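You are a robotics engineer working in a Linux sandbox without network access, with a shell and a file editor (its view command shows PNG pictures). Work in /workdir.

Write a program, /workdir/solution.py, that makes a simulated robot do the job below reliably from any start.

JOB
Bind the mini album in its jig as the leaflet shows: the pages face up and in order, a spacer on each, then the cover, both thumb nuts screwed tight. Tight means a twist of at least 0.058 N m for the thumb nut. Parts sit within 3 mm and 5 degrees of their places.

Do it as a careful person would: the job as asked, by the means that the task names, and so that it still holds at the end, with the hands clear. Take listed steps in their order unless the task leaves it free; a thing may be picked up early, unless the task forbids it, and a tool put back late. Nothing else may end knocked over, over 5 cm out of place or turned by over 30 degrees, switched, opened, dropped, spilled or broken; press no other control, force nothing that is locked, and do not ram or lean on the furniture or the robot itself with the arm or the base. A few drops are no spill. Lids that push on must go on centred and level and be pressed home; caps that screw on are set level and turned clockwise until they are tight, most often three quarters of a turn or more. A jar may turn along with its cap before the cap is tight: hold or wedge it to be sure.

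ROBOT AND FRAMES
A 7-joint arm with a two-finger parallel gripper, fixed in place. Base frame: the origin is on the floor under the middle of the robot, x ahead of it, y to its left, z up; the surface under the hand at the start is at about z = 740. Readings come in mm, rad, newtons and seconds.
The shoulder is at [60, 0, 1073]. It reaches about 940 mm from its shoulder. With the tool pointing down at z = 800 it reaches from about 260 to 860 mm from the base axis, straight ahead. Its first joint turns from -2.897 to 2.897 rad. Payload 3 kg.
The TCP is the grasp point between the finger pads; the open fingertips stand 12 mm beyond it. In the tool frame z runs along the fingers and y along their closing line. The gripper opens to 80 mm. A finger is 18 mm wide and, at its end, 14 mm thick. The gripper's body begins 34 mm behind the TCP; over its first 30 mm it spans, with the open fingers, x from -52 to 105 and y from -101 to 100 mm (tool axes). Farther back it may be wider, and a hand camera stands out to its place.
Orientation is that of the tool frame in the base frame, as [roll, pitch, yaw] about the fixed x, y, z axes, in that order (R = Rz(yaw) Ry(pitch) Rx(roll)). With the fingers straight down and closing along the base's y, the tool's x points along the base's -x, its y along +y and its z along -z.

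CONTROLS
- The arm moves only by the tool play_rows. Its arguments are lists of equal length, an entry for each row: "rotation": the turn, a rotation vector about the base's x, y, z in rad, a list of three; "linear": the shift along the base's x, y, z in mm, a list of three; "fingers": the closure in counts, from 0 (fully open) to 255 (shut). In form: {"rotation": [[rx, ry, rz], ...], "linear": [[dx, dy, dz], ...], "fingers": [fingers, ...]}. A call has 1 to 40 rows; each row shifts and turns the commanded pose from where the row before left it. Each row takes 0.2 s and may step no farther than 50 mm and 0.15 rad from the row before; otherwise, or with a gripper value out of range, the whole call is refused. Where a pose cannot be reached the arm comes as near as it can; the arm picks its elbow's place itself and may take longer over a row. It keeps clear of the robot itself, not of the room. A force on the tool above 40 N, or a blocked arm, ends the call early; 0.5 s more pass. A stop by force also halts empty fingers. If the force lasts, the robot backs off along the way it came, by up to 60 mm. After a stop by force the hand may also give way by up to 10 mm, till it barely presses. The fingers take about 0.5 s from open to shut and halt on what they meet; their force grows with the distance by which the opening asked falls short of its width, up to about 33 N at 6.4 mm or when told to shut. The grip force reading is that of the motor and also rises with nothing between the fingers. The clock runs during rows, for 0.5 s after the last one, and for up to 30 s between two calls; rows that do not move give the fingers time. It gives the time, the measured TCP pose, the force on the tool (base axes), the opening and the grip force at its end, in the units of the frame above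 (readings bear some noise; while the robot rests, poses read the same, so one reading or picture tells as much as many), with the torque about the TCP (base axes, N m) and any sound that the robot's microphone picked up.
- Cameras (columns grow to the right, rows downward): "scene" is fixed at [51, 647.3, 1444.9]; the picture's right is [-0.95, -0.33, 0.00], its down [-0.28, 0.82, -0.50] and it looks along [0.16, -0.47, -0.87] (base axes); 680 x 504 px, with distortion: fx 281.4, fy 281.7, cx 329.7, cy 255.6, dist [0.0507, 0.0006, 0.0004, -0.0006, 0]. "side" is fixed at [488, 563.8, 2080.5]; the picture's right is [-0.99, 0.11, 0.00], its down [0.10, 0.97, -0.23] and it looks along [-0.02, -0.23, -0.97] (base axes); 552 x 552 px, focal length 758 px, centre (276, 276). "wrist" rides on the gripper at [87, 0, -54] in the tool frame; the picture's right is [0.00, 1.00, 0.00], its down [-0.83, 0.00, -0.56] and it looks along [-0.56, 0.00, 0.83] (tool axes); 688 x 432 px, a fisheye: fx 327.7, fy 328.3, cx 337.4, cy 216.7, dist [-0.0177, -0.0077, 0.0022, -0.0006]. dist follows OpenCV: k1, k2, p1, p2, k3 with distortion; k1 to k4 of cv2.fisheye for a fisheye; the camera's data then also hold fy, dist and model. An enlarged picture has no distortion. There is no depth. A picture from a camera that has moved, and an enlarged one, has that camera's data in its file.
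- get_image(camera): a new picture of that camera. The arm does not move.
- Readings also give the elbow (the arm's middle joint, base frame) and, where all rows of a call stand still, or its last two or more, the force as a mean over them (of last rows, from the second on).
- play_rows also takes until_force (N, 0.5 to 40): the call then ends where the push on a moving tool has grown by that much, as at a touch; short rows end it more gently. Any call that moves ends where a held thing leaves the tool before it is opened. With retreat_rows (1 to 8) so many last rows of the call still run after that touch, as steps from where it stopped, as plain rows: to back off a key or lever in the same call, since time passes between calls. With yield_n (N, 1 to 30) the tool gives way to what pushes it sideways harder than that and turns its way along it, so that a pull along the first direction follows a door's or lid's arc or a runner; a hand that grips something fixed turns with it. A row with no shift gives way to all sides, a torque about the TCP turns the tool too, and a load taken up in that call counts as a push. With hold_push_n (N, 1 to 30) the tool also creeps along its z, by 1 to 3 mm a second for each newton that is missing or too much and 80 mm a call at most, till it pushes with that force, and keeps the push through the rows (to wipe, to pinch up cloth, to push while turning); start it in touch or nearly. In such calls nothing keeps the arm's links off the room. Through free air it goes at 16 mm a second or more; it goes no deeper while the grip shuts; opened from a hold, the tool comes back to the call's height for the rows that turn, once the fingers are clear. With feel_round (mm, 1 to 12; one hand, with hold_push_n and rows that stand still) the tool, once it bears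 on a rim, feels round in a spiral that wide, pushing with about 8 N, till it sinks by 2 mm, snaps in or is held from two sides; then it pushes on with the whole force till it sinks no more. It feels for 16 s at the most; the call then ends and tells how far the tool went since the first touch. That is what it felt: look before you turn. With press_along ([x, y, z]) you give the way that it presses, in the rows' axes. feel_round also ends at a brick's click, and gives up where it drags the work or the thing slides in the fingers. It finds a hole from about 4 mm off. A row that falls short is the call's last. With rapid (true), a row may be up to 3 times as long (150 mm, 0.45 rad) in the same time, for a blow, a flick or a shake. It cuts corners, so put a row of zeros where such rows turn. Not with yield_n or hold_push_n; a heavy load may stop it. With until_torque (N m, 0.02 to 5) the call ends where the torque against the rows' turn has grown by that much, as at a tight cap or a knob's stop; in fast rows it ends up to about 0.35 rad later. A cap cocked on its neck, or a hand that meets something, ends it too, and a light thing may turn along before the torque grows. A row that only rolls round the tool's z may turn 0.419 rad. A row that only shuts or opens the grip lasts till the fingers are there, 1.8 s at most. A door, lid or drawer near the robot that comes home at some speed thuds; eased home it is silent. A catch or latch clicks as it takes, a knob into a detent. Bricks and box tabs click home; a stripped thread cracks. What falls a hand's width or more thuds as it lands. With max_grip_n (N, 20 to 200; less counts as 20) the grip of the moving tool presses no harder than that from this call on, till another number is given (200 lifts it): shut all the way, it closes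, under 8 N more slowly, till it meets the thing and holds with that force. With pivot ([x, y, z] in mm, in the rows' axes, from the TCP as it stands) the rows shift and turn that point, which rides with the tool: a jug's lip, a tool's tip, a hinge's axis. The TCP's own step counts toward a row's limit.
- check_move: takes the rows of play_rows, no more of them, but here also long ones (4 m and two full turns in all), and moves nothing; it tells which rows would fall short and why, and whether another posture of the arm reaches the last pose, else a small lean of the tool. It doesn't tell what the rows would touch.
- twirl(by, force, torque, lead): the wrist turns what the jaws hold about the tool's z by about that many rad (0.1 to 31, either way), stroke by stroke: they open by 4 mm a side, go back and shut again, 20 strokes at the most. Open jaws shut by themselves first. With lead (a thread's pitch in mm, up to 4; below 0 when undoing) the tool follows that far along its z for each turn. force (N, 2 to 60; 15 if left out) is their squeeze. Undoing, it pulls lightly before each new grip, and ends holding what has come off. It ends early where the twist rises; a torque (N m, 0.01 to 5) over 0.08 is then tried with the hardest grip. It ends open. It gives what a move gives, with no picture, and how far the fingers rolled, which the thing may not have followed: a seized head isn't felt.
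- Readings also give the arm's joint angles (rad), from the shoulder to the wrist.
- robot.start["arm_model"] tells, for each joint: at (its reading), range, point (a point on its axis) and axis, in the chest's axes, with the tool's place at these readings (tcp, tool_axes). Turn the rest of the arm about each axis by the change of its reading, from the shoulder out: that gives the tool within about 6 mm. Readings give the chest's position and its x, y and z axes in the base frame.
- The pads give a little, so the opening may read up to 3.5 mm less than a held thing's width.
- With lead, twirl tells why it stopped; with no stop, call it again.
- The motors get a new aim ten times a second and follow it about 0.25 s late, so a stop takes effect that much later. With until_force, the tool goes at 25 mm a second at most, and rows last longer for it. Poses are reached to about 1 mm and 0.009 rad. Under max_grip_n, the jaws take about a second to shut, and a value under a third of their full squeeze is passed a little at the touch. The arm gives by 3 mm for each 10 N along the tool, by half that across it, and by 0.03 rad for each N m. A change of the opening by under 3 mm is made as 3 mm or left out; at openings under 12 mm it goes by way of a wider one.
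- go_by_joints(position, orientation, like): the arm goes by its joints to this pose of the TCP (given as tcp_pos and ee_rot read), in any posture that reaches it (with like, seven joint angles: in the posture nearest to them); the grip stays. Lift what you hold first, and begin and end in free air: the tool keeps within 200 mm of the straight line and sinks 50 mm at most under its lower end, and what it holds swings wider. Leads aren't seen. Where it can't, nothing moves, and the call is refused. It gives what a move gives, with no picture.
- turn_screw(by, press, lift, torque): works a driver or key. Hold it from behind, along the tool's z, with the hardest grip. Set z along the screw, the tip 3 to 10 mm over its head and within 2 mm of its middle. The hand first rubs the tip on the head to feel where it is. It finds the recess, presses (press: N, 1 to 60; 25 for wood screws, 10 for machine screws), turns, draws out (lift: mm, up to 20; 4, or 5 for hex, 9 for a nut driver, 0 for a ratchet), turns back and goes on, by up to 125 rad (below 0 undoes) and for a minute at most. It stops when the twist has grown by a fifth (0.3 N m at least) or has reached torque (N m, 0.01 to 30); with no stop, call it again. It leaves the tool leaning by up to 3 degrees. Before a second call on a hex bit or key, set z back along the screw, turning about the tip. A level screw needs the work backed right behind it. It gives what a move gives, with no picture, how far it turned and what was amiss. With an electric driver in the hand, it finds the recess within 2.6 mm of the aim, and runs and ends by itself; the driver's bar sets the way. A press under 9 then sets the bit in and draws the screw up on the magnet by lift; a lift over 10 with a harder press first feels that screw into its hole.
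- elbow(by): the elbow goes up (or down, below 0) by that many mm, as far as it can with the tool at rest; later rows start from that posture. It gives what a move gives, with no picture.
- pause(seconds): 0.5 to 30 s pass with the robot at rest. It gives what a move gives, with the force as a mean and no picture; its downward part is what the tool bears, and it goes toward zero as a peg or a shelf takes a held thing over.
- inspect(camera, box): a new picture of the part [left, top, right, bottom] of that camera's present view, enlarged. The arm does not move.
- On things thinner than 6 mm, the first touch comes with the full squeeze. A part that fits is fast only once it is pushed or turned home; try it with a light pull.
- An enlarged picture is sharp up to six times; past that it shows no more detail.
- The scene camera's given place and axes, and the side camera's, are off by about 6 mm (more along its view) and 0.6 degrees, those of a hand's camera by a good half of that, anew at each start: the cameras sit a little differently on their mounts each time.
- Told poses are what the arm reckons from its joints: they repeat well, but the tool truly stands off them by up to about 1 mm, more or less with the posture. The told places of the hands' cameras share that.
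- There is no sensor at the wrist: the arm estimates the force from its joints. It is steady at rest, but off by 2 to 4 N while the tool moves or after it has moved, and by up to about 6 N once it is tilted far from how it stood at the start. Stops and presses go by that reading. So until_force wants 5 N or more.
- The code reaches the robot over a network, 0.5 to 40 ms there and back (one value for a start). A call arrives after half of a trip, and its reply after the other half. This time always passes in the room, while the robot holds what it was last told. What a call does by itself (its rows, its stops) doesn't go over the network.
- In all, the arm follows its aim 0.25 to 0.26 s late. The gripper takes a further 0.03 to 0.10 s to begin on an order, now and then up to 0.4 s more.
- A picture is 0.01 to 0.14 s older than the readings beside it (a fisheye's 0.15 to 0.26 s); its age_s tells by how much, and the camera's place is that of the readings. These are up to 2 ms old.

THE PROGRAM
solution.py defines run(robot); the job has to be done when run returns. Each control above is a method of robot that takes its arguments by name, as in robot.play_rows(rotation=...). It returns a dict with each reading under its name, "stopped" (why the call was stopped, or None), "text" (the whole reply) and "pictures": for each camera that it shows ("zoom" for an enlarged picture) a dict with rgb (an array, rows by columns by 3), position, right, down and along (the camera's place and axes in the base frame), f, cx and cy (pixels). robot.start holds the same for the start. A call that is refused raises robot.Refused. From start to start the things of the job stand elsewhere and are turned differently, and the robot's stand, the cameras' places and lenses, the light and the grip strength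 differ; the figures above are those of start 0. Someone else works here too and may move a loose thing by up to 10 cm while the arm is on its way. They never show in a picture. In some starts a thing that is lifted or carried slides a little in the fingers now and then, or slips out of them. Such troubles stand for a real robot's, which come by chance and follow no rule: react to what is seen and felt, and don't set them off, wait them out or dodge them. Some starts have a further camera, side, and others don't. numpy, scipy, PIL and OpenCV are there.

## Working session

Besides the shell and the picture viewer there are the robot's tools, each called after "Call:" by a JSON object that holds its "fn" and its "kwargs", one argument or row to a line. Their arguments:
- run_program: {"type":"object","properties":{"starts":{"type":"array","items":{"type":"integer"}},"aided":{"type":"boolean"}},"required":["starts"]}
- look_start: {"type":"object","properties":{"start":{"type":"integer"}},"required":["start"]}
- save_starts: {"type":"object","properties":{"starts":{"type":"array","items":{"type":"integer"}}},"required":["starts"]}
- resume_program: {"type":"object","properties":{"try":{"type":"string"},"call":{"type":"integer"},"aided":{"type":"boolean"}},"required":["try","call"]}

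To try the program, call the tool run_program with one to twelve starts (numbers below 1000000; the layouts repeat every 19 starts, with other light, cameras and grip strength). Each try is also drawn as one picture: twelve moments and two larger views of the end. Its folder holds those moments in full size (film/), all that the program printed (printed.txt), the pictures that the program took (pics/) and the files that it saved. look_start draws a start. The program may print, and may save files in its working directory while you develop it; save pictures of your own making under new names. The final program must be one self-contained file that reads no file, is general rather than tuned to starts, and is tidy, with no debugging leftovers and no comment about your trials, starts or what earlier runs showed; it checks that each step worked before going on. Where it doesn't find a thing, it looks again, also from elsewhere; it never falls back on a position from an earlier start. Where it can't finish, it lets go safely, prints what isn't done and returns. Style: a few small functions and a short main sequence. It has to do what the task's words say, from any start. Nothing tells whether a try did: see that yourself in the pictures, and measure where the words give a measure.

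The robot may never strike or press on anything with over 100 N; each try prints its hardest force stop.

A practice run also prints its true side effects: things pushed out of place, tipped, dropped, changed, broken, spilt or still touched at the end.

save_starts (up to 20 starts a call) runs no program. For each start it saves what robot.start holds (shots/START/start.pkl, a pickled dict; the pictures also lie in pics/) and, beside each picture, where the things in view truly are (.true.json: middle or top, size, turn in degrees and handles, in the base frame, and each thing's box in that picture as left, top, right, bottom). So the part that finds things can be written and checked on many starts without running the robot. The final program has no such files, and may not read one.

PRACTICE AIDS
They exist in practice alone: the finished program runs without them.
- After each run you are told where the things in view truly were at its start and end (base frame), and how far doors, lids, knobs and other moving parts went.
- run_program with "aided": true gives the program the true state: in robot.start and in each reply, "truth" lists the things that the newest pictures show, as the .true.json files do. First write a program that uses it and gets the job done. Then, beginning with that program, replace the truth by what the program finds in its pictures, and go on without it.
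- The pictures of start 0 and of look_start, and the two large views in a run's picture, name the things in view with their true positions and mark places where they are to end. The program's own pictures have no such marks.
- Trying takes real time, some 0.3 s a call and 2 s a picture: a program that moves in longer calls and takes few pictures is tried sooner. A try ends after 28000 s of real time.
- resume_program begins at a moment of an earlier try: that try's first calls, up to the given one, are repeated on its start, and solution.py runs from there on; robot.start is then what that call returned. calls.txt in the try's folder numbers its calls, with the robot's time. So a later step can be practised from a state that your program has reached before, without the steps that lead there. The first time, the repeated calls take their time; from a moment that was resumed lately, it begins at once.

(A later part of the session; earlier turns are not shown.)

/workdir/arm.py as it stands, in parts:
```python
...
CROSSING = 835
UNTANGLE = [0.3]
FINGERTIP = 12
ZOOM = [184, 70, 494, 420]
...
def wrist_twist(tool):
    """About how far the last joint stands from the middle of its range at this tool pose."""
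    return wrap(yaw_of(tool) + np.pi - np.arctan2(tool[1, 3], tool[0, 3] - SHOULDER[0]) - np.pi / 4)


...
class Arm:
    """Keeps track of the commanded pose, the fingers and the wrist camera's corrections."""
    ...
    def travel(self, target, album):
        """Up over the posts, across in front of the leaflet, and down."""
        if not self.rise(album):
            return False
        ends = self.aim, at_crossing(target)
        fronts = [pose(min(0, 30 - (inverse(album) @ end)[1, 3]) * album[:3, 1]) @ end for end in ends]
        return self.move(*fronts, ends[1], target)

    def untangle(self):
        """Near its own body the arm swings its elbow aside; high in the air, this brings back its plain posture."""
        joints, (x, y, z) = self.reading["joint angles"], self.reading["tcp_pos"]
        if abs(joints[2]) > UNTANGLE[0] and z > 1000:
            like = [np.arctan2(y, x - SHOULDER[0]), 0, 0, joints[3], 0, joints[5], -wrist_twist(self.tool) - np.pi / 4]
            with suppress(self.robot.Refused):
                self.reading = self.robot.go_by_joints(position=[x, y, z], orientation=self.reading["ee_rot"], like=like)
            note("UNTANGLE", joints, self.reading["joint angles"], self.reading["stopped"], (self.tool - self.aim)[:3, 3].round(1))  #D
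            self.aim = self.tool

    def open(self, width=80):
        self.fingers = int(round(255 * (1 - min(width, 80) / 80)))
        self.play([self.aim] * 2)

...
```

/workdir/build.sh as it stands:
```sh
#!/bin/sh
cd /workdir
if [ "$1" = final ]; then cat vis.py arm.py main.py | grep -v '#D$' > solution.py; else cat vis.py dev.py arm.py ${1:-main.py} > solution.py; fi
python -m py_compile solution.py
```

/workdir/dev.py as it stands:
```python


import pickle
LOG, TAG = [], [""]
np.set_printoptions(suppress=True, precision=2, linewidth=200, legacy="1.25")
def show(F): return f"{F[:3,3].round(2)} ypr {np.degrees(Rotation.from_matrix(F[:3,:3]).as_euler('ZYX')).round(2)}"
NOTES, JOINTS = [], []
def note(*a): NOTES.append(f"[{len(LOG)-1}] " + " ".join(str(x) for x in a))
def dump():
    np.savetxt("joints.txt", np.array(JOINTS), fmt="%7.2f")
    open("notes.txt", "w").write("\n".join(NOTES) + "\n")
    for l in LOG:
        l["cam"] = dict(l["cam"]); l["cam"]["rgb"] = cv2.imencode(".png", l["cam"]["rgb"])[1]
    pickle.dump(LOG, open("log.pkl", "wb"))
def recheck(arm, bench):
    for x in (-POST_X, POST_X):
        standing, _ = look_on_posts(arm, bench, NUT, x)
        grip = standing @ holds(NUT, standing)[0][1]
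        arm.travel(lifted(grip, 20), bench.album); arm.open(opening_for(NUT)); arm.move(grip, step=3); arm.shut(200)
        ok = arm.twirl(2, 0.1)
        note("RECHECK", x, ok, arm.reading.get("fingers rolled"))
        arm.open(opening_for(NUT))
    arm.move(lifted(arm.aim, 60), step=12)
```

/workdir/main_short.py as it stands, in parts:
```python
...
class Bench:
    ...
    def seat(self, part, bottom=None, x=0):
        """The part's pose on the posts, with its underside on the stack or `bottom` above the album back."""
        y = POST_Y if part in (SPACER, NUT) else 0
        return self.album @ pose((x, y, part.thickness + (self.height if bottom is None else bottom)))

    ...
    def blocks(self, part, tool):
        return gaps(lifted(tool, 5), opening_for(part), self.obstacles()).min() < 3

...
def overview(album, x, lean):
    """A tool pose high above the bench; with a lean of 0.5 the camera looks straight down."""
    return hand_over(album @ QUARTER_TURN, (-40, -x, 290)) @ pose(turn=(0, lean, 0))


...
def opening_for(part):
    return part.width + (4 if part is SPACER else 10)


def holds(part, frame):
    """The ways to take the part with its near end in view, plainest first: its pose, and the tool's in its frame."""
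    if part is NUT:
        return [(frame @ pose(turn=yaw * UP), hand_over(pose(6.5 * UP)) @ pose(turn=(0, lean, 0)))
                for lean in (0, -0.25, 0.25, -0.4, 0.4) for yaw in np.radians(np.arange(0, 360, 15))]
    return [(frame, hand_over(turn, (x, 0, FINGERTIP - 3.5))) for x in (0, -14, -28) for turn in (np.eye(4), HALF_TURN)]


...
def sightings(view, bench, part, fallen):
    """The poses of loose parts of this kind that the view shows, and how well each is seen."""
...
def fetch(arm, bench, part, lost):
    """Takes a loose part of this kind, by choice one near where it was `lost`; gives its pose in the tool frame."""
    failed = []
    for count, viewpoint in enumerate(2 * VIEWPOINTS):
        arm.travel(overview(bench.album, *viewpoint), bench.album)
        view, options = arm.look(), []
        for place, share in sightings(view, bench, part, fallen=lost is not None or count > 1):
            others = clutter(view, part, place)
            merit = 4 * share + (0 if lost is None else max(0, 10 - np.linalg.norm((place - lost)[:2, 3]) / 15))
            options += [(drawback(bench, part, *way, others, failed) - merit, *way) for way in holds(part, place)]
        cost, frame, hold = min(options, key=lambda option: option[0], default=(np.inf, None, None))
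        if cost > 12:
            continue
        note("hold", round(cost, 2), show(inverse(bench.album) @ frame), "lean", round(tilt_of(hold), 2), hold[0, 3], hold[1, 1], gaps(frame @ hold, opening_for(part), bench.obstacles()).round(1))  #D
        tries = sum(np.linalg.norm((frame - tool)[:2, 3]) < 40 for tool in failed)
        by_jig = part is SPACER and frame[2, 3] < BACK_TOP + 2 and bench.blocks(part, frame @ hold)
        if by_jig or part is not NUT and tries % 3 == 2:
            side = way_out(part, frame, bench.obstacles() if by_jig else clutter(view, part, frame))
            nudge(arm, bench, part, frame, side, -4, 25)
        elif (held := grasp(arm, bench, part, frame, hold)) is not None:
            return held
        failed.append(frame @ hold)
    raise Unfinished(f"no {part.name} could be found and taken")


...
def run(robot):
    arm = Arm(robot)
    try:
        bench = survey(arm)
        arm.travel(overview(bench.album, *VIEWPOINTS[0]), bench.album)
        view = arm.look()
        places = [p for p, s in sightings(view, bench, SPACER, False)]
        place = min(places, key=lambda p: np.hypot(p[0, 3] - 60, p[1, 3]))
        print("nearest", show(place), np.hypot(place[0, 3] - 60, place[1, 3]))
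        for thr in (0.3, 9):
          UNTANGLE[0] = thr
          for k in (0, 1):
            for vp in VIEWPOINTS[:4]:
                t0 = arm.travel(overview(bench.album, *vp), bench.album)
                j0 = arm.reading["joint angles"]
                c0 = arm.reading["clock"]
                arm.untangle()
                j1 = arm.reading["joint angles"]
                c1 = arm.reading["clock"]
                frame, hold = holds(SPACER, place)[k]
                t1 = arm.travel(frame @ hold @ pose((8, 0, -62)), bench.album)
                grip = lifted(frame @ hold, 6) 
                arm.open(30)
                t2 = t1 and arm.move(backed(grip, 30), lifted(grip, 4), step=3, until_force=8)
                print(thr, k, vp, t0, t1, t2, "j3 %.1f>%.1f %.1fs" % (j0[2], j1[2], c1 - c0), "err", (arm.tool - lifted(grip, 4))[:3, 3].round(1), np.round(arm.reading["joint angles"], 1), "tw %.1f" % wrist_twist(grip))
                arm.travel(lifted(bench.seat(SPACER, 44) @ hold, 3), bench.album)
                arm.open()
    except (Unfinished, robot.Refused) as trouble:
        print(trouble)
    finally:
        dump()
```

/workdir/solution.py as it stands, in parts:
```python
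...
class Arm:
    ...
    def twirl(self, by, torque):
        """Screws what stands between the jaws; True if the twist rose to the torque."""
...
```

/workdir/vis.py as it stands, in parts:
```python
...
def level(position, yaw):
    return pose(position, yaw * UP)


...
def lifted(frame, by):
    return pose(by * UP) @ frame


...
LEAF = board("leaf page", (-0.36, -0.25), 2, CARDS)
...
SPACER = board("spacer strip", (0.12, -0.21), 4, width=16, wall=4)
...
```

```bash
cd /workdir; python - <<'EOF'
s=open('reach.py').read()
s=s.replace('''        places = [p for p, s in sightings(view, bench, SPACER, False)]
        place = min(places, key=lambda p: np.hypot(p[0, 3] - 60, p[1, 3]))
''','''        places = [(p, part) for part in (SPACER, LEAF) for p, s in sightings(view, bench, part, False)]
        place, part = min(places, key=lambda p: np.hypot(p[0][0, 3] - 60, p[0][1, 3]))
''').replace("holds(SPACER, place)","holds(part, place)").replace("arm.open(30)","arm.open(part.width + 14)").replace("lifted(frame @ hold, 6) ","lifted(frame @ hold, 1)").replace("lifted(grip, 4)","grip").replace("bench.seat(SPACER, 44) @ hold, 3","bench.seat(part, 44) @ hold, 20").replace("part.width + 14","opening_for(part)")
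s=s.replace("                t1 = arm.travel(","                if abs(wrist_twist(frame @ hold)) > 2.7: continue\n                t1 = arm.travel(")
open('reach.py','w').write(s)
EOF
cat main.py reach.py > main_short.py; ./build.sh main_short.py
```

```text
(no output)
```

Call:
{"fn": "run_program", "kwargs": {
  "starts": [129,10,11]
}}

```text
start 129: the program ran to its end; ended at 392 s after 150 calls; force stops 0; side effects: none; picture: runs/030_start129/film.png
truly, at the start (base frame, mm): heart page middle [383.0, -209.0, 755.0], turned -139.0 degrees; spacer strip middle [174.0, -274.0, 754.0], turned -127.0 degrees; star page middle [10.0, -488.0, 755.0], turned -141.0 degrees; spacer strip middle [202.0, -295.0, 754.0], turned -127.0 degrees; leaf page middle [326.0, -140.0, 755.0], turned -142.0 degrees; spacer strip middle [229.0, -315.0, 754.0], turned -127.0 degrees; butterfly page middle [131.0, -621.0, 755.0], turned -135.0 degrees; spacer strip middle [256.0, -336.0, 754.0], turned -127.0 degrees; flower page middle [440.0, -279.0, 755.0], turned -143.0 degrees; spacer strip middle [283.0, -357.0, 754.0], turned -127.0 degrees; album cover middle [71.0, -554.0, 753.0], turned -137.0 degrees; thumb nut middle [307.0, -540.0, 746.0], turned -48.0 degrees; thumb nut middle [106.0, -351.0, 746.0], turned 149.0 degrees; page rest middle [383.0, -209.0, 746.0], turned -141.0 degrees; spacer rest middle [229.0, -315.0, 746.0], turned -127.0 degrees; album back middle [293.0, -453.0, 778.0], turned -135.0 degrees
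truly, at the end (base frame, mm): heart page middle [383.0, -209.0, 755.0], turned -139.0 degrees; spacer strip middle [174.0, -273.0, 754.0], turned -128.0 degrees; star page middle [10.0, -488.0, 755.0], turned -141.0 degrees; spacer strip middle [202.0, -295.0, 754.0], turned -127.0 degrees; leaf page middle [326.0, -140.0, 755.0], turned -142.0 degrees; spacer strip middle [229.0, -315.0, 754.0], turned -127.0 degrees; butterfly page middle [131.0, -621.0, 755.0], turned -135.0 degrees; spacer strip middle [256.0, -336.0, 754.0], turned -127.0 degrees; flower page middle [440.0, -279.0, 755.0], turned -143.0 degrees; spacer strip middle [283.0, -357.0, 754.0], turned -127.0 degrees; album cover middle [71.0, -554.0, 753.0], turned -137.0 degrees; thumb nut middle [307.0, -540.0, 746.0], turned -48.0 degrees; thumb nut middle [106.0, -351.0, 746.0], turned 149.0 degrees; album back middle [293.0, -453.0, 778.0], turned -135.0 degrees; spacer rest middle [229.0, -315.0, 746.0], turned -127.0 degrees; leaflet middle [479.0, -628.0, 873.0], turned -127.0 degrees
nearest [ 172.78 -272.94  754.34] ypr [-127.49    0.      0.  ] 295.3267204655878
0.3 0 (0, 0.5) True True True j3 -1.0>-0.0 2.4s err [0.  0.  0.3] [ 0.5  0.9 -1.2  2.8  1.7  0.8 -0. ] tw -1.8
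0.3 0 (120, 0.15) True True True j3 -1.6>-0.1 3.7s err [ 0.  -0.3  0.3] [-2.4 -1.3  1.9  2.8  1.9  1.2  0.1] tw -1.8
0.3 0 (-120, 0.15) True True False j3 1.2>-0.0 3.3s err [-0.4  0.   4.4] [-2.4 -1.3  1.9  2.8  1.8  1.3  0.1] tw -1.8
0.3 0 (0, -0.2) True True False j3 1.2>0.7 2.1s err [-0.3  0.6  4.6] [-2.8 -0.7  2.1  2.8  1.6  0.6 -0. ] tw -1.8
0.3 1 (0, 0.5) True True False j3 1.0>0.0 2.5s err [ 0.3 -0.7  4.2] [-1.1  0.2  0.1  3.   0.5 -0.  -2.5] tw 1.3
0.3 1 (120, 0.15) True True True j3 -1.0>-0.2 2.2s err [-0.6 -0.2  0.7] [-1.2  0.2  0.1  3.   0.5 -0.1 -2.5] tw 1.3
0.3 1 (-120, 0.15) True True True j3 -0.7>-0.0 2.0s err [ 0.2  0.3 -0.1] [-1.1  0.3  0.1  3.   0.6 -0.1 -2.5] tw 1.3
0.3 1 (0, -0.2) True True True j3 -0.8>0.0 2.1s err [0.4 0.1 0.3] [-1.2  0.2  0.1  3.   0.3 -0.1 -2.3] tw 1.3
9 0 (0, 0.5) True True True j3 -1.2>-1.2 0.0s err [0.5 0.1 0.1] [-0.5  0.3 -0.3  2.8  1.4  0.1  0. ] tw -1.8
9 0 (120, 0.15) True True True j3 -1.6>-1.6 0.0s err [ 0.1 -0.5  0.4] [ 0.5  0.9 -1.2  2.8  1.7  0.8 -0. ] tw -1.8
9 0 (-120, 0.15) True True True j3 -1.9>-1.9 0.0s err [ 0.1 -0.3  0.5] [ 0.5  0.9 -1.2  2.8  1.7  0.8 -0. ] tw -1.8
9 0 (0, -0.2) True True True j3 -2.0>-2.0 0.0s err [ 0.4 -0.7  0.3] [ 0.5  0.9 -1.2  2.8  1.7  0.8 -0. ] tw -1.8
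9 1 (0, 0.5) True True True j3 -1.5>-1.5 0.0s err [-0.3  0.  -0. ] [ 1.1 -0.3 -2.6  2.8 -1.4  0.2 -1. ] tw 1.3
9 1 (120, 0.15) True True True j3 -2.3>-2.3 0.0s err [-0.2 -0.3  0.1] [ 1.1 -0.3 -2.7  2.8 -1.4  0.2 -1.1] tw 1.3
9 1 (-120, 0.15) True True True j3 -2.2>-2.2 0.0s err [ 0.3  0.4 -0. ] [ 1.1 -0.3 -2.6  2.8 -1.5  0.2 -1. ] tw 1.3
9 1 (0, -0.2) True True True j3 -2.2>-2.2 0.0s err [-0.6 -0.4  0.1] [ 1.1 -0.3 -2.6  2.8 -1.4  0.2 -1. ] tw 1.3

start 10: the program ran to its end; ended at 384 s after 141 calls; force stops 0; side effects: none; picture: runs/030_start10/film.png
truly, at the start (base frame, mm): heart page middle [444.0, 59.0, 755.0], turned -93.0 degrees; spacer strip middle [298.0, -128.0, 754.0], turned -93.0 degrees; star page middle [369.0, -379.0, 755.0], turned -90.0 degrees; spacer strip middle [332.0, -130.0, 754.0], turned -93.0 degrees; leaf page middle [354.0, 67.0, 755.0], turned -96.0 degrees; spacer strip middle [366.0, -132.0, 754.0], turned -93.0 degrees; butterfly page middle [548.0, -371.0, 755.0], turned -84.0 degrees; spacer strip middle [400.0, -134.0, 754.0], turned -93.0 degrees; flower page middle [533.0, 51.0, 755.0], turned -97.0 degrees; spacer strip middle [434.0, -136.0, 754.0], turned -93.0 degrees; album cover middle [458.0, -375.0, 753.0], turned -86.0 degrees; thumb nut middle [680.0, 111.0, 746.0], turned -61.0 degrees; thumb nut middle [620.0, -68.0, 746.0], turned 85.0 degrees; page rest middle [444.0, 59.0, 746.0], turned -95.0 degrees; album back middle [528.0, -163.0, 778.0], turned -90.0 degrees; spacer rest middle [366.0, -132.0, 746.0], turned -93.0 degrees
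truly, at the end (base frame, mm): heart page middle [444.0, 59.0, 755.0], turned -93.0 degrees; spacer strip middle [297.0, -128.0, 754.0], turned -93.0 degrees; star page middle [369.0, -379.0, 755.0], turned -90.0 degrees; spacer strip middle [332.0, -130.0, 754.0], turned -93.0 degrees; leaf page middle [354.0, 67.0, 755.0], turned -96.0 degrees; spacer strip middle [366.0, -132.0, 754.0], turned -93.0 degrees; butterfly page middle [548.0, -371.0, 755.0], turned -84.0 degrees; spacer strip middle [400.0, -134.0, 754.0], turned -93.0 degrees; flower page middle [533.0, 51.0, 755.0], turned -97.0 degrees; spacer strip middle [434.0, -136.0, 754.0], turned -93.0 degrees; album cover middle [458.0, -375.0, 753.0], turned -86.0 degrees; thumb nut middle [680.0, 111.0, 746.0], turned -61.0 degrees; thumb nut middle [620.0, -68.0, 746.0], turned 85.0 degrees; album back middle [528.0, -163.0, 778.0], turned -90.0 degrees; spacer rest middle [366.0, -132.0, 746.0], turned -93.0 degrees; page rest middle [458.0, -375.0, 746.0], turned -87.0 degrees
nearest [ 295.9  -128.61  755.34] ypr [-93.47   0.     0.  ] 268.67809423445937
0.3 0 (0, 0.5) True True True j3 -0.5>-0.3 1.6s err [ 0.3 -0.4  0.5] [ 1.3  1.  -1.2  2.9  1.8  0.9  0.1] tw -1.9
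0.3 0 (120, 0.15) True True True j3 -1.7>-0.2 3.4s err [-0.4 -0.1  0.5] [-2.2 -0.5  2.1  2.9  1.7  0.4 -0. ] tw -1.9
0.3 0 (-120, 0.15) True True True j3 1.0>0.0 2.5s err [0.4 0.2 0.4] [-2.2 -0.5  2.1  2.9  1.7  0.4 -0. ] tw -1.9
0.3 0 (0, -0.2) True True False j3 0.8>0.0 2.1s err [0.  0.2 3.4] [-2.2 -0.5  2.1  2.9  1.6  0.5  0. ] tw -1.9
0.3 1 (0, 0.5) True True True j3 1.8>0.1 3.8s err [-0.3  0.4 -0.3] [-2.3 -0.5  2.2  2.9  1.7  0.4 -3.2] tw 1.2
0.3 1 (120, 0.15) True True True j3 1.4>0.1 3.5s err [ 0.3  0.5 -0.3] [-2.3 -0.4  2.3  2.9  1.6  0.3 -3.2] tw 1.2
0.3 1 (-120, 0.15) True True True j3 1.2>-0.3 3.5s err [-0.1 -0.2 -0. ] [-2.4 -0.4  2.3  2.9  1.6  0.3 -3.2] tw 1.2
0.3 1 (0, -0.2) True True True j3 1.1>0.3 2.3s err [-0.1 -0.1  0.6] [-2.  -0.8  2.   2.9  1.7  0.7 -3.1] tw 1.2
9 0 (0, 0.5) True True True j3 1.4>1.4 0.0s err [ 0.3 -0.1 -0.2] [-1.7 -1.4  2.   2.9  1.9  1.3  0.2] tw -1.9
9 0 (120, 0.15) True True True j3 1.3>1.3 0.0s err [ 0.5 -0.3  0.6] [-1.7 -1.4  2.   2.9  1.9  1.3  0.2] tw -1.9
9 0 (-120, 0.15) True True True j3 1.2>1.2 0.0s err [ 0.3 -0.1  0.5] [-1.7 -1.4  2.   2.9  1.9  1.3  0.2] tw -1.9
9 0 (0, -0.2) True True True j3 1.2>1.2 0.0s err [0.4 0.3 0.1] [-1.7 -1.4  2.   2.9  1.9  1.3  0.2] tw -1.9
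9 1 (0, 0.5) True True True j3 1.4>1.4 0.0s err [-0.1  0.2 -0.7] [-2.  -0.8  2.   2.9  1.7  0.7 -3.1] tw 1.2
9 1 (120, 0.15) True True True j3 1.4>1.4 0.0s err [-0.1 -0.4 -0.1] [-2.  -0.7  2.   2.9  1.7  0.7 -3.1] tw 1.2
9 1 (-120, 0.15) True True True j3 1.2>1.2 0.0s err [-0.1 -0.4  0.2] [-2.1 -0.7  2.1  2.9  1.7  0.6 -3.1] tw 1.2
9 1 (0, -0.2) True True True j3 1.1>1.1 0.0s err [ 0.2 -0.3  0.1] [-2.2 -0.6  2.1  2.9  1.7  0.5 -3.2] tw 1.2

start 11: the program ran to its end; ended at 393 s after 156 calls; force stops 0; side effects: none; picture: runs/030_start11/film.png
truly, at the start (base frame, mm): heart page middle [408.0, 21.0, 755.0], turned -81.0 degrees; spacer strip middle [313.0, -175.0, 754.0], turned -82.0 degrees; star page middle [321.0, -450.0, 755.0], turned -87.0 degrees; spacer strip middle [347.0, -170.0, 754.0], turned -82.0 degrees; leaf page middle [319.0, 10.0, 755.0], turned -84.0 degrees; spacer strip middle [381.0, -166.0, 754.0], turned -82.0 degrees; butterfly page middle [499.0, -430.0, 755.0], turned -81.0 degrees; spacer strip middle [414.0, -161.0, 754.0], turned -82.0 degrees; flower page middle [497.0, 32.0, 755.0], turned -85.0 degrees; spacer strip middle [448.0, -157.0, 754.0], turned -82.0 degrees; album cover middle [410.0, -440.0, 753.0], turned -83.0 degrees; thumb nut middle [617.0, -265.0, 746.0], turned 136.0 degrees; thumb nut middle [461.0, -276.0, 746.0], turned -70.0 degrees; page rest middle [408.0, 21.0, 746.0], turned -83.0 degrees
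truly, at the end (base frame, mm): heart page middle [408.0, 21.0, 755.0], turned -81.0 degrees; spacer strip middle [313.0, -175.0, 754.0], turned -82.0 degrees; star page middle [321.0, -450.0, 755.0], turned -87.0 degrees; spacer strip middle [347.0, -170.0, 754.0], turned -82.0 degrees; leaf page middle [319.0, 10.0, 755.0], turned -84.0 degrees; spacer strip middle [381.0, -166.0, 754.0], turned -82.0 degrees; butterfly page middle [499.0, -430.0, 755.0], turned -81.0 degrees; spacer strip middle [414.0, -161.0, 754.0], turned -82.0 degrees; flower page middle [497.0, 32.0, 755.0], turned -85.0 degrees; spacer strip middle [448.0, -157.0, 754.0], turned -82.0 degrees; album cover middle [410.0, -440.0, 753.0], turned -83.0 degrees; thumb nut middle [617.0, -265.0, 746.0], turned 136.0 degrees; thumb nut middle [461.0, -276.0, 746.0], turned -70.0 degrees; album back middle [528.0, -213.0, 778.0], turned -90.0 degrees; spacer rest middle [381.0, -166.0, 746.0], turned -82.0 degrees; leaflet middle [790.0, -258.0, 873.0], turned -102.0 degrees
nearest [319.04   9.75 754.76] ypr [-84.4    0.02   0.  ] 259.2272782019009
0.3 0 (0, 0.5) True True True j3 -1.0>-0.1 2.2s err [0.1 0.5 0. ] [-1.4 -0.8  2.   2.9  1.8  0.7  0.4] tw -2.3
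0.3 0 (120, 0.15) True True True j3 1.6>0.0 3.7s err [-0.2 -0.2  0.5] [-1.4 -0.8  2.   2.9  1.8  0.7  0.4] tw -2.3
0.3 0 (-120, 0.15) True True True j3 1.2>0.0 2.7s err [-0.1  0.1  0.1] [-1.4 -0.8  2.   2.9  1.8  0.7  0.4] tw -2.3
0.3 0 (0, -0.2) True True True j3 1.1>0.0 2.5s err [-0.   0.2  0.2] [-1.4 -0.7  2.   2.9  1.8  0.7  0.4] tw -2.3
0.3 1 (0, 0.5) True True True j3 1.7>-0.0 3.8s err [-0.5 -0.4 -0.1] [-1.4 -0.8  2.   2.9  1.8  0.7 -2.7] tw 0.8
0.3 1 (120, 0.15) True True True j3 1.4>0.3 3.4s err [-0.6 -0.  -0.4] [-1.4 -0.7  2.   2.9  1.8  0.7 -2.8] tw 0.8
0.3 1 (-120, 0.15) True True True j3 1.2>-0.3 3.8s err [-0.2  0.3  0.1] [-1.4 -0.7  2.   2.9  1.8  0.7 -2.7] tw 0.8
0.3 1 (0, -0.2) True True True j3 1.2>0.4 2.4s err [-0.5  0.1  0.1] [-1.4 -0.7  2.   2.9  1.8  0.7 -2.8] tw 0.8
9 0 (0, 0.5) True True True j3 1.4>1.4 0.0s err [0.3 0.6 0.2] [-1.1 -1.4  2.   2.9  1.9  1.3  0.6] tw -2.3
9 0 (120, 0.15) True True True j3 1.4>1.4 0.0s err [ 0.3  0.3 -0.1] [-1.1 -1.4  2.   2.9  1.9  1.3  0.6] tw -2.3
9 0 (-120, 0.15) True True True j3 1.2>1.2 0.0s err [0.2 0.2 0.2] [-1.1 -1.4  2.   2.9  1.9  1.3  0.6] tw -2.3
9 0 (0, -0.2) True True True j3 1.2>1.2 0.0s err [-0.1  0.1  0.2] [-1.1 -1.4  2.   2.9  1.9  1.3  0.6] tw -2.3
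9 1 (0, 0.5) True True True j3 1.4>1.4 0.0s err [ 0.1 -0.1 -0.4] [-1.3 -0.9  2.   2.9  1.8  0.9 -2.7] tw 0.8
9 1 (120, 0.15) True True True j3 1.4>1.4 0.0s err [ 0.3 -0.3  0.3] [-1.2 -1.1  2.   2.9  1.8  1.  -2.7] tw 0.8
9 1 (-120, 0.15) True True True j3 1.2>1.2 0.0s err [0.5 0.1 0.8] [-1.2 -1.2  2.   2.9  1.9  1.1 -2.6] tw 0.8
9 1 (0, -0.2) True True True j3 1.2>1.2 0.0s err [ 0.2 -0.5 -0.4] [-1.1 -1.3  2.   2.9  1.9  1.3 -2.6] tw 0.8
```

```bash
cd /workdir; python - <<'EOF'
s=open('arm.py').read()
s=s.replace("UNTANGLE = [0.3]\n","").replace("UNTANGLE[0]","1")
open('arm.py','w').write(s)
s=open('main.py').read()
s=s.replace('''        arm.travel(overview(bench.album, *viewpoint), bench.album)
        view, options''','''        arm.travel(overview(bench.album, *viewpoint), bench.album)
        arm.untangle()
        view, options''')
open('main.py','w').write(s)
EOF
cat > esc.py <<'EOF'


def run(robot):
    arm = Arm(robot)
    album = level([293.4, -453.15, 758.54], np.radians(-135.08))
    print(arm.travel(overview(album, 0, .5), album), arm.reading["tcp_pos"], arm.reading["joint angles"])
    arm.untangle()
    print(arm.reading["text"])
    print(NOTES)
EOF
cat main.py esc.py > main_short.py; ./build.sh main_short.py
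```

```text
(no output)
```

Call:
{"fn": "resume_program", "kwargs": {
  "try": "027_start129",
  "call": 53
}}

```text
start 129: the program ran to its end; ended at 103 s after 4 calls; force stops 0; side effects: none; picture: runs/031_start129/film.png
truly, at the start (base frame, mm): heart page middle [383.0, -209.0, 755.0], turned -139.0 degrees; spacer strip middle [174.0, -274.0, 754.0], turned -127.0 degrees; star page middle [10.0, -488.0, 755.0], turned -141.0 degrees; spacer strip middle [202.0, -295.0, 754.0], turned -127.0 degrees; leaf page middle [326.0, -140.0, 755.0], turned -142.0 degrees; spacer strip middle [229.0, -315.0, 754.0], turned -127.0 degrees; butterfly page middle [131.0, -621.0, 755.0], turned -135.0 degrees; spacer strip middle [256.0, -336.0, 754.0], turned -127.0 degrees; flower page middle [440.0, -279.0, 755.0], turned -143.0 degrees; spacer strip middle [283.0, -357.0, 754.0], turned -127.0 degrees; album cover middle [71.0, -554.0, 753.0], turned -137.0 degrees; thumb nut middle [307.0, -540.0, 746.0], turned -48.0 degrees; thumb nut middle [106.0, -351.0, 746.0], turned 149.0 degrees; page rest middle [383.0, -209.0, 746.0], turned -141.0 degrees; spacer rest middle [229.0, -315.0, 746.0], turned -127.0 degrees; album back middle [293.0, -453.0, 778.0], turned -135.0 degrees
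truly, at the end (base frame, mm): heart page middle [293.0, -453.0, 762.0], turned -135.0 degrees; spacer strip middle [174.0, -274.0, 754.0], turned -127.0 degrees; star page middle [10.0, -488.0, 755.0], turned -141.0 degrees; spacer strip middle [202.0, -295.0, 754.0], turned -127.0 degrees; leaf page middle [326.0, -140.0, 755.0], turned -142.0 degrees; spacer strip middle [229.0, -315.0, 754.0], turned -127.0 degrees; butterfly page middle [131.0, -621.0, 755.0], turned -135.0 degrees; spacer strip middle [256.0, -336.0, 754.0], turned -127.0 degrees; flower page middle [440.0, -279.0, 755.0], turned -143.0 degrees; spacer strip middle [283.0, -357.0, 754.0], turned -127.0 degrees; album cover middle [71.0, -554.0, 753.0], turned -137.0 degrees; thumb nut middle [307.0, -540.0, 746.0], turned -48.0 degrees; thumb nut middle [106.0, -351.0, 746.0], turned 149.0 degrees; album back middle [293.0, -453.0, 778.0], turned -135.0 degrees; spacer rest middle [229.0, -315.0, 746.0], turned -127.0 degrees; leaflet middle [479.0, -628.0, 873.0], turned -127.0 degrees
True [265.3, -424.9, 1048.1] [1.089, -0.175, -2.105, 1.967, -0.241, 1.585, -0.134]
clock: 102.6
tcp_pos: [265.4, -425.0, 1048.0]
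ee_rot: [-3.14, -0.497, 2.344]
force: [0.9, -0.5, -2.4]
moment: [0.06, 0.21, -0.13]
width: 79.9
grasp_force: 0.0
joint angles: [-0.967, 0.093, -0.101, 1.972, -0.122, 1.559, -0.241]
elbow: [116.1, -96.1, 1380.0]
chest position: [-0.0, 0.0, 1072.9]
chest axes: [[1.0, 0.0, 0.0], [0.0, 1.0, 0.0], [0.0, 0.0, 1.0]]
["[-1] STOP , approached as far as the arm can: row 1 (row 1: the arm would meet the robot's body; sho [174.0, -273.2, 793.3] [1.8, 0.0, -2.6] 79.9 92.5", '[-1] UNTANGLE [1.089, -0.175, -2.105, 1.967, -0.241, 1.585, -0.134] [-0.967, 0.093, -0.101, 1.972, -0.122, 1.559, -0.241] None [ 0.2 -0.2 -0.4]']
```

```bash
cd /workdir; for s in 114 117 118 119 122 124 125 126 128 131 132; do echo == $s; grep -h "twirl\|RECHECK" runs/027_start$s/notes.txt | python -c "
import sys,re
o=[];last=None
for l in sys.stdin:
    k=l.split(']')[0]
    if 'RECHECK' in l: continue
    m=re.match(r'\[(\d+)\] twirl (\S+) (.*?) (-?[\d.]+) \[(.*?)\]',l)
    if k!=last: o.append('|'); last=k
    o.append(f\"{m[4]}{'' if m[2]=='0.11' else '@'+m[2]}\")
print(' '.join(o))
"; done; grep -h "twirl" runs/027_start114/notes.txt | cut -c1-200 | tail -22
```

```text
== 114
| 19.722 18.012 0.14 | 19.897 18.012 0.035 | 0.489 0.035 | 0.227 0.035 | 0.035 0.035 | 0.262@0.1 | 0.035@0.1
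== 117
| 19.722 17.575 0.035 | 19.897 18.012 0.035 | 0.663 0.035 | 0.035 0.035 | 0.017@0.1 | 0.035@0.1
== 118
| 19.722 18.012 0.035 | 19.897 18.012 0.035 | 0.209 0.035 | 0.035 0.035 | 0.035@0.1 | 0.035@0.1
== 119
| 19.548 18.012 0.035 | 19.722 18.012 0.035 | 0.489 0.035 | 0.035 0.035 | 0.384@0.1 | 0.035@0.1
== 122
| 19.722 18.012 0.035 | 19.722 18.012 0.035 | 0.489 0.035 | 0.035 0.035 | 0.035@0.1 | 0.14@0.1
== 124
| 20.001 17.593 0.035 | 20.001 18.186 0.035 | 0.559 0.035 | 0.035 0.035 | 0.035@0.1 | 0.279@0.1
== 125
| 16.93 18.85 2.199 0.035 | 20.001 17.733 0.035 | 0.489 0.035 | 0.192 0.035 | 0.035 0.035 | 0.279@0.1 | 0.035@0.1
== 126
| 19.548 18.012 0.035 | 19.722 18.012 0.035 | 0.314 0.035 | 0.035 0.035 | 0.035@0.1 | 0.035@0.1
== 128
| 19.897 17.558 0.209 | 19.897 18.012 0.035 | 0.489 0.14 | 0.297 0.035 | 0.314 0.035 | 0.035 0.035 | 0.017@0.1 | 0.035@0.1
== 131
| 19.548 18.85 0.489 0.035 | 19.722 18.85 0.314 0.035 | 0.035 0.035 | 0.035@0.1 | 0.0@0.1
== 132
| 19.722 18.274 0.035 | 19.897 18.012 0.035 | 0.017 0.035 | 0.035@0.1 | 0.017@0.1
[95] twirl 0.11 None 19.722 [543.9, 375.4, 812.2] [0.9, -0.9, -0.7] 27.9 2.072 
[95] twirl 0.11 the twist at the wrist rose to the torque asked for 18.012 [543.4, 374.4, 811.3] [1.3, -0.5, 0.4] 27.7 0.822 
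[95] twirl 0.11 the twist at the wrist rose to the torque asked for 0.14 [543.4, 374.5, 811.4] [0.8, -0.3, 1.1] 27.9 0.981 
[99] twirl 0.11 None 19.897 [606.9, 310.4, 811.8] [0.7, 0.1, 0.1] 27.1 2.07 
[99] twirl 0.11 the twist at the wrist rose to the torque asked for 18.012 [606.8, 310.3, 812.9] [1.3, -0.2, 0.1] 27.9 1.157 
[99] twirl 0.11 the twist at the wrist rose to the torque asked for 0.035 [607.0, 310.1, 812.7] [0.3, -0.3, -0.2] 27.9 1.211 
[100] twirl 0.11 the twist at the wrist rose to the torque asked for 0.489 [543.9, 374.2, 808.5] [0.9, -0.7, 0.4] 27.9 0.963 
[100] twirl 0.11 the twist at the wrist rose to the torque asked for 0.035 [543.7, 374.4, 808.4] [0.5, -0.4, 0.2] 27.9 1.068 
[101] twirl 0.11 the twist at the wrist rose to the torque asked for 0.227 [607.2, 310.3, 808.2] [0.1, -1.4, 0.3] 27.9 1.461 
[101] twirl 0.11 the twist at the wrist rose to the torque asked for 0.035 [607.0, 310.5, 808.2] [0.1, 0.6, -0.2] 27.9 1.51 
[102] twirl 0.11 the twist at the wrist rose to the torque asked for 0.035 [543.3, 374.4, 807.9] [-0.1, 0.5, 1.0] 27.9 1.573 
[102] twirl 0.11 the twist at the wrist rose to the torque asked for 0.035 [543.5, 374.5, 807.8] [0.7, 0.4, 0.1] 27.9 0.721 
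[104] twirl 0.1 the twist at the wrist rose to the torque asked for 0.262 [543.1, 374.2, 809.1] [0.9, -0.2, -1.4] 28.1 1.644 
[105] twirl 0.1 the twist at the wrist rose to the torque asked for 0.035 [607.0, 310.4, 808.6] [1.2, -1.8, 0.1] 28.3 1.269 
```

```bash
cd /workdir; for s in 114 119 124; do tail -24 runs/027_start$s/calls.txt | tr '\n' ';'; echo; done; grep -n -i "nut" shots/0/pics/000_scene.true.json | head -1 | python -c "
import sys,json
d=json.loads(sys.stdin.read().split(':',1)[1]); print([t for t in d['things'] if 'nut' in t['name']]); print([k for k in d])"
```

```text
386 1052.9 s play_rows;387 1055.4 s play_rows;388 1056.5 s play_rows;389 1056.5 s inspect;390 1057.9 s play_rows;391 1058.8 s play_rows;392 1058.8 s inspect;393 1062.6 s play_rows;394 1063.9 s play_rows;395 1066.5 s play_rows;396 1067.6 s play_rows;397 1079.1 s twirl;398 1080.1 s play_rows;399 1081.2 s play_rows;400 1085.1 s play_rows;401 1086.4 s play_rows;402 1086.4 s inspect;403 1090.2 s play_rows;404 1091.3 s play_rows;405 1093.9 s play_rows;406 1095.0 s play_rows;407 1105.2 s twirl;408 1106.2 s play_rows;409 1108.3 s play_rows;
418 1073.7 s play_rows;419 1077.5 s play_rows;420 1078.8 s play_rows;421 1078.8 s inspect;422 1080.6 s play_rows;423 1081.5 s play_rows;424 1081.5 s inspect;425 1085.3 s play_rows;426 1086.6 s play_rows;427 1089.1 s play_rows;428 1090.2 s play_rows;429 1101.9 s twirl;430 1102.8 s play_rows;431 1103.9 s play_rows;432 1107.8 s play_rows;433 1109.1 s play_rows;434 1109.1 s inspect;435 1112.9 s play_rows;436 1114.2 s play_rows;437 1116.7 s play_rows;438 1117.8 s play_rows;439 1128.7 s twirl;440 1129.6 s play_rows;441 1131.7 s play_rows;
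348 936.7 s play_rows;349 940.6 s play_rows;350 942.0 s play_rows;351 942.0 s inspect;352 943.7 s play_rows;353 944.6 s play_rows;354 944.6 s inspect;355 948.4 s play_rows;356 949.5 s play_rows;357 952.1 s play_rows;358 953.2 s play_rows;359 963.7 s twirl;360 964.6 s play_rows;361 965.8 s play_rows;362 969.3 s play_rows;363 970.4 s play_rows;364 970.4 s inspect;365 974.2 s play_rows;366 975.5 s play_rows;367 978.0 s play_rows;368 979.1 s play_rows;369 991.3 s twirl;370 992.2 s play_rows;371 994.3 s play_rows;
[{'name': 'thumb nut', 'centre': [436.0, 554.0, 746.0], 'size': [18.0, 18.0, 12.0], 'yaw': 18.0, 'tilt': 0, 'foot_top_z': [740.0, 752.0], 'box': [191, 317, 200, 326]}, {'name': 'thumb nut', 'centre': [597.0, 430.0, 746.0], 'size': [18.0, 18.0, 12.0], 'yaw': 108.0, 'tilt': 0, 'foot_top_z': [740.0, 752.0], 'box': [165, 259, 174, 266]}]
['time_s', 'things']
```

```bash
cd /workdir; cat > t41.py <<'EOF'
import numpy as np
def run(robot):
    p = np.array(robot.start["tcp_pos"])
    def yaw():
        r = robot.get_image(camera="wrist")
        t = r["truth"]; t = t["things"] if isinstance(t, dict) else t
        n = min((x for x in t if "nut" in x["name"]), key=lambda x: np.linalg.norm(np.array(x["centre"]) - p))
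        return n["yaw"], n["centre"][2]
    def rows(a, n=4, **k):
        return robot.play_rows(rotation=[[0,0,a]]+[[0,0,0]]*n, linear=[[0,0,0]]*(n+1), fingers=[255]*(n+1), **k)
    print("open", robot.start["moment"], yaw(), robot.start["joint angles"][6])
    r = rows(0, max_grip_n=200); m0 = r["moment"][2]
    print("shut", r["moment"], r["width"], yaw())
    out = []
    for i in range(22):
        r = rows(-0.025)
        out.append(f'{0.025*(i+1):.2f}:{r["moment"][2]-m0:.2f}/{yaw()[0]:.0f}')
        if abs(r["moment"][2] - m0) > 0.14: break
    print(" ".join(out))
EOF
cp t41.py solution.py
```

```text
(no output)
```

Call:
{"fn": "resume_program", "kwargs": {
  "try": "027_start114",
  "call": 395,
  "aided": true
}}

```text
start 114: the program ran to its end; ended at 1071 s after 7 calls; force stops 0; side effects: album nut is still touched; picture: runs/032_start114/film.png
truly, at the start (base frame, mm): heart page middle [331.0, 414.0, 755.0], turned -29.0 degrees; spacer strip middle [408.0, 176.0, 754.0], turned -37.0 degrees; star page middle [570.0, 105.0, 755.0], turned -64.0 degrees; spacer strip middle [428.0, 204.0, 754.0], turned -37.0 degrees; leaf page middle [285.0, 337.0, 755.0], turned -32.0 degrees; spacer strip middle [449.0, 231.0, 754.0], turned -37.0 degrees; butterfly page middle [726.0, 193.0, 755.0], turned -58.0 degrees; spacer strip middle [469.0, 258.0, 754.0], turned -37.0 degrees; flower page middle [377.0, 491.0, 755.0], turned -33.0 degrees; spacer strip middle [489.0, 285.0, 754.0], turned -37.0 degrees; album cover middle [648.0, 149.0, 753.0], turned -60.0 degrees; thumb nut middle [436.0, 554.0, 746.0], turned 18.0 degrees; thumb nut middle [597.0, 430.0, 746.0], turned 108.0 degrees; spacer rest middle [449.0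, 231.0, 746.0], turned -37.0 degrees; page rest middle [648.0, 149.0, 746.0], turned -61.0 degrees; album back middle [559.0, 329.0, 778.0], turned -45.0 degrees
truly, at the end (base frame, mm): heart page middle [559.0, 329.0, 762.0], turned -45.0 degrees; spacer strip middle [574.0, 343.0, 763.0], turned -45.0 degrees; star page middle [559.0, 329.0, 768.0], turned -45.0 degrees; spacer strip middle [574.0, 343.0, 769.0], turned -45.0 degrees; leaf page middle [559.0, 329.0, 774.0], turned -45.0 degrees; spacer strip middle [574.0, 343.0, 775.0], turned -45.0 degrees; butterfly page middle [559.0, 329.0, 780.0], turned -46.0 degrees; spacer strip middle [574.0, 343.0, 781.0], turned -46.0 degrees; flower page middle [560.0, 328.0, 785.0], turned -45.0 degrees; spacer strip middle [574.0, 343.0, 786.0], turned -45.0 degrees; album cover middle [559.0, 329.0, 790.0], turned -45.0 degrees; thumb nut middle [606.0, 311.0, 797.0], turned -141.0 degrees; thumb nut middle [543.0, 375.0, 797.0], turned -50.0 degrees; album back middle [559.0, 329.0, 778.0], turned -45.0 degrees; spacer rest middle [449.0, 231.0, 746.0], turned -37.0 degrees; leaflet middle [723.0, 513.0, 873.0], turned -46.0 degrees
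open [0.16, -0.04, 0.06] (-48.0, 797.0) 1.372
shut [0.13, -0.12, -0.01] 17.0 (-47.0, 797.0)
0.03:0.11/-48 0.05:0.21/-50
```

```bash
cd /workdir; cat > t41.py <<'EOF'
import numpy as np
def run(robot):
    p = np.array(robot.start["tcp_pos"])
    def yaw():
        r = robot.get_image(camera="wrist")
        t = r["truth"]; t = t["things"] if isinstance(t, dict) else t
        n = min((x for x in t if "nut" in x["name"]), key=lambda x: np.linalg.norm(np.array(x["centre"]) - p))
        return n["yaw"]
    def rows(a, f, n=4, **k):
        return robot.play_rows(rotation=[[0,0,a]]+[[0,0,0]]*n, linear=[[0,0,0]]*(n+1), fingers=[f]*(n+1), **k)
    def sweep(name, steps, f, pic=True):
        out = []
        for a in steps:
            r = rows(a, f)
            out.append(f'{r["ee_rot"][2]:.3f}:{r["moment"][2]:.2f}' + (f'/{yaw():.0f}' if pic else "") + ("CRACK" if "crack" in r["text"] else ""))
        print(name, " ".join(out))
    F = int(255 * (1 - 28 / 80))
    sweep("air", [0] + [-0.025] * 6 + [0.025] * 6, F, False)
    rows(0, 255, max_grip_n=200)
    sweep("on", [0] + [-0.025] * 4 + [-0.05] * 8, 255)
    sweep("back", [0.025] * 4 + [0.05] * 4 + [0.1] * 10, 255)
EOF
cp t41.py solution.py
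```

```text
(no output)
```

Call:
{"fn": "resume_program", "kwargs": {
  "try": "027_start114",
  "call": 395,
  "aided": true
}}

```text
start 114: the program ran to its end; ended at 1136 s after 76 calls; force stops 0; side effects: album nut is still touched; picture: runs/033_start114/film.png
truly, at the start (base frame, mm): heart page middle [331.0, 414.0, 755.0], turned -29.0 degrees; spacer strip middle [408.0, 176.0, 754.0], turned -37.0 degrees; star page middle [570.0, 105.0, 755.0], turned -64.0 degrees; spacer strip middle [428.0, 204.0, 754.0], turned -37.0 degrees; leaf page middle [285.0, 337.0, 755.0], turned -32.0 degrees; spacer strip middle [449.0, 231.0, 754.0], turned -37.0 degrees; butterfly page middle [726.0, 193.0, 755.0], turned -58.0 degrees; spacer strip middle [469.0, 258.0, 754.0], turned -37.0 degrees; flower page middle [377.0, 491.0, 755.0], turned -33.0 degrees; spacer strip middle [489.0, 285.0, 754.0], turned -37.0 degrees; album cover middle [648.0, 149.0, 753.0], turned -60.0 degrees; thumb nut middle [436.0, 554.0, 746.0], turned 18.0 degrees; thumb nut middle [597.0, 430.0, 746.0], turned 108.0 degrees; spacer rest middle [449.0, 231.0, 746.0], turned -37.0 degrees; page rest middle [648.0, 149.0, 746.0], turned -61.0 degrees; album back middle [559.0, 329.0, 778.0], turned -45.0 degrees
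truly, at the end (base frame, mm): heart page middle [559.0, 329.0, 762.0], turned -45.0 degrees; spacer strip middle [574.0, 344.0, 763.0], turned -45.0 degrees; star page middle [559.0, 329.0, 768.0], turned -44.0 degrees; spacer strip middle [574.0, 343.0, 769.0], turned -45.0 degrees; leaf page middle [559.0, 329.0, 774.0], turned -44.0 degrees; spacer strip middle [574.0, 344.0, 775.0], turned -45.0 degrees; butterfly page middle [560.0, 329.0, 780.0], turned -45.0 degrees; spacer strip middle [574.0, 343.0, 781.0], turned -45.0 degrees; flower page middle [560.0, 329.0, 785.0], turned -45.0 degrees; spacer strip middle [574.0, 343.0, 786.0], turned -45.0 degrees; album cover middle [559.0, 329.0, 790.0], turned -45.0 degrees; thumb nut middle [606.0, 312.0, 797.0], turned -141.0 degrees; thumb nut middle [542.0, 375.0, 798.0], turned 11.0 degrees; album back middle [560.0, 329.0, 778.0], turned -45.0 degrees; spacer rest middle [449.0, 231.0, 746.0], turned -37.0 degrees; leaflet middle [723.0, 513.0, 873.0], turned -46.0 degrees
air 2.356:0.07 2.338:0.20 2.313:0.21 2.288:0.22 2.259:0.28 2.234:0.18 2.211:0.00 2.234:-0.09 2.259:-0.01 2.285:-0.04 2.307:-0.05 2.334:0.00 2.358:0.06
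on 2.356:0.09/-48 2.335:0.21/-49 2.313:0.21/-50 2.288:0.30/-51 2.264:0.17/-53 2.215:0.26/-56 2.166:0.39/-58 2.115:0.17/-61 2.068:0.26/-63 2.013:0.01/-63 1.962:0.01/-64 1.913:0.05/-64 1.862:0.13/-64
back 1.880:0.03/-63 1.904:-0.11/-61 1.932:-0.06/-60 1.957:-0.05/-58 2.004:-0.07/-56 2.058:-0.11/-53 2.107:0.10/-50 2.156:0.07/-47 2.258:-0.15/-41 2.356:0.11/-35 2.454:0.11/-30 2.562:0.11/-24 2.658:0.06/-18 2.759:0.18/-12 2.861:0.12/-6 2.962:0.00/-1 3.056:0.07/5 -3.126:0.14/11
```

```bash
cd /workdir; cat > t42.py <<'EOF'
import numpy as np
def run(robot):
    p = np.array(robot.start["tcp_pos"])
    def yaw():
        r = robot.get_image(camera="wrist")
        t = r["truth"]; t = t["things"] if isinstance(t, dict) else t
        n = min((x for x in t if "nut" in x["name"]), key=lambda x: np.linalg.norm(np.array(x["centre"]) - p))
        return n["yaw"]
    def rows(a, f, n=3, **k):
        m = int(np.ceil(abs(a) / 0.14)) or 1
        return robot.play_rows(rotation=[[0,0,a/m]]*m+[[0,0,0]]*n, linear=[[0,0,0]]*(n+m), fingers=[f]*(n+m), **k)
    F = int(255 * (1 - 28 / 80))
    print("start", yaw())
    for rep in range(2):
      for torque in (0.03, 0.058, 0.08, 0.11, 0.15):
        rows(0, 255, max_grip_n=200)
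        rows(1.2, 255)
        rows(0, F)
        r = rows(0, F)
        back = (r["ee_rot"][2] - 2.356 + np.pi) % (2 * np.pi) - np.pi
        rows(-back, F)
        rows(0, 255, max_grip_n=200)
        out = [f"{torque}: from {yaw():.0f}"]
        for k in range(3):
            r = robot.twirl(by=3, lead=0.8, torque=torque)
            out.append(f'{r["fingers rolled"]:.2f}>{yaw():.0f} ({(r["stopped"] or "")[:28]})' + ("CRACK" if "crack" in r["text"] else ""))
        print(" ".join(out), r["tcp_pos"])
EOF
cp t42.py solution.py
```

```text
(no output)
```

Call:
{"fn": "resume_program", "kwargs": {
  "try": "027_start114",
  "call": 395,
  "aided": true
}}

```text
start 114: the program ran to its end; ended at 1645 s after 131 calls; force stops 0; side effects: none; picture: runs/034_start114/film.png
truly, at the start (base frame, mm): heart page middle [331.0, 414.0, 755.0], turned -29.0 degrees; spacer strip middle [408.0, 176.0, 754.0], turned -37.0 degrees; star page middle [570.0, 105.0, 755.0], turned -64.0 degrees; spacer strip middle [428.0, 204.0, 754.0], turned -37.0 degrees; leaf page middle [285.0, 337.0, 755.0], turned -32.0 degrees; spacer strip middle [449.0, 231.0, 754.0], turned -37.0 degrees; butterfly page middle [726.0, 193.0, 755.0], turned -58.0 degrees; spacer strip middle [469.0, 258.0, 754.0], turned -37.0 degrees; flower page middle [377.0, 491.0, 755.0], turned -33.0 degrees; spacer strip middle [489.0, 285.0, 754.0], turned -37.0 degrees; album cover middle [648.0, 149.0, 753.0], turned -60.0 degrees; thumb nut middle [436.0, 554.0, 746.0], turned 18.0 degrees; thumb nut middle [597.0, 430.0, 746.0], turned 108.0 degrees; spacer rest middle [449.0, 231.0, 746.0], turned -37.0 degrees; page rest middle [648.0, 149.0, 746.0], turned -61.0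 degrees; album back middle [559.0, 329.0, 778.0], turned -45.0 degrees
truly, at the end (base frame, mm): heart page middle [560.0, 329.0, 762.0], turned -45.0 degrees; spacer strip middle [574.0, 344.0, 763.0], turned -45.0 degrees; star page middle [560.0, 329.0, 768.0], turned -45.0 degrees; spacer strip middle [574.0, 344.0, 769.0], turned -45.0 degrees; leaf page middle [560.0, 329.0, 774.0], turned -45.0 degrees; spacer strip middle [575.0, 344.0, 775.0], turned -45.0 degrees; butterfly page middle [560.0, 329.0, 780.0], turned -45.0 degrees; spacer strip middle [575.0, 344.0, 781.0], turned -45.0 degrees; flower page middle [560.0, 329.0, 785.0], turned -45.0 degrees; spacer strip middle [575.0, 344.0, 786.0], turned -45.0 degrees; album cover middle [560.0, 329.0, 790.0], turned -45.0 degrees; thumb nut middle [607.0, 312.0, 797.0], turned -141.0 degrees; thumb nut middle [543.0, 375.0, 797.0], turned -55.0 degrees; album back middle [560.0, 329.0, 778.0], turned -45.0 degrees; spacer rest middle [449.0, 231.0, 746.0], turned -37.0 degrees; leaflet middle [723.0, 513.0, 873.0], turned -46.0 degrees
start -48.0
0.03: from 21 0.38>-16 (the twist at the wrist rose ) 0.04>-18 (the twist at the wrist rose ) 0.02>-21 (the twist at the wrist rose ) [543.7, 374.8, 809.0]
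0.058: from 48 0.94>-25 (the twist at the wrist rose ) 0.04>-32 (the twist at the wrist rose ) 0.02>-33 (the twist at the wrist rose ) [543.2, 375.0, 809.6]
0.08: from 36 0.94>-39 (the twist at the wrist rose ) 0.04>-46 (the twist at the wrist rose ) 0.04>-49 (the twist at the wrist rose ) [542.0, 374.7, 810.5]
0.11: from 21 0.94>-48 (the twist at the wrist rose ) 0.04>-52 (the twist at the wrist rose ) 0.04>-54 (the twist at the wrist rose ) [541.7, 374.7, 810.6]
0.15: from 16 0.94>-54 (the twist at the wrist rose ) 2.01>-57 (the twist at the wrist rose ) 0.87>-57 (the twist at the wrist rose ) [543.2, 374.5, 811.8]
0.03: from 9 0.19>-18 (the twist at the wrist rose ) 0.04>-23 (the twist at the wrist rose ) 0.00>-24 (the twist at the wrist rose ) [542.9, 374.9, 811.9]
0.058: from 45 1.06>-35 (the twist at the wrist rose ) 0.02>-44 (the twist at the wrist rose ) 0.02>-48 (the twist at the wrist rose ) [543.5, 374.2, 811.7]
0.08: from 21 0.94>-33 (the twist at the wrist rose ) 0.04>-33 (the twist at the wrist rose ) 0.04>-35 (the twist at the wrist rose ) [543.2, 374.2, 812.0]
0.11: from 34 0.94>-41 (the twist at the wrist rose ) 0.04>-43 (the twist at the wrist rose ) 0.04>-46 (the twist at the wrist rose ) [543.2, 374.5, 812.4]
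0.15: from 23 0.94>-48 (the twist at the wrist rose ) 0.04>-51 (the twist at the wrist rose ) 0.04>-55 (the twist at the wrist rose ) [542.3, 375.0, 812.3]
```

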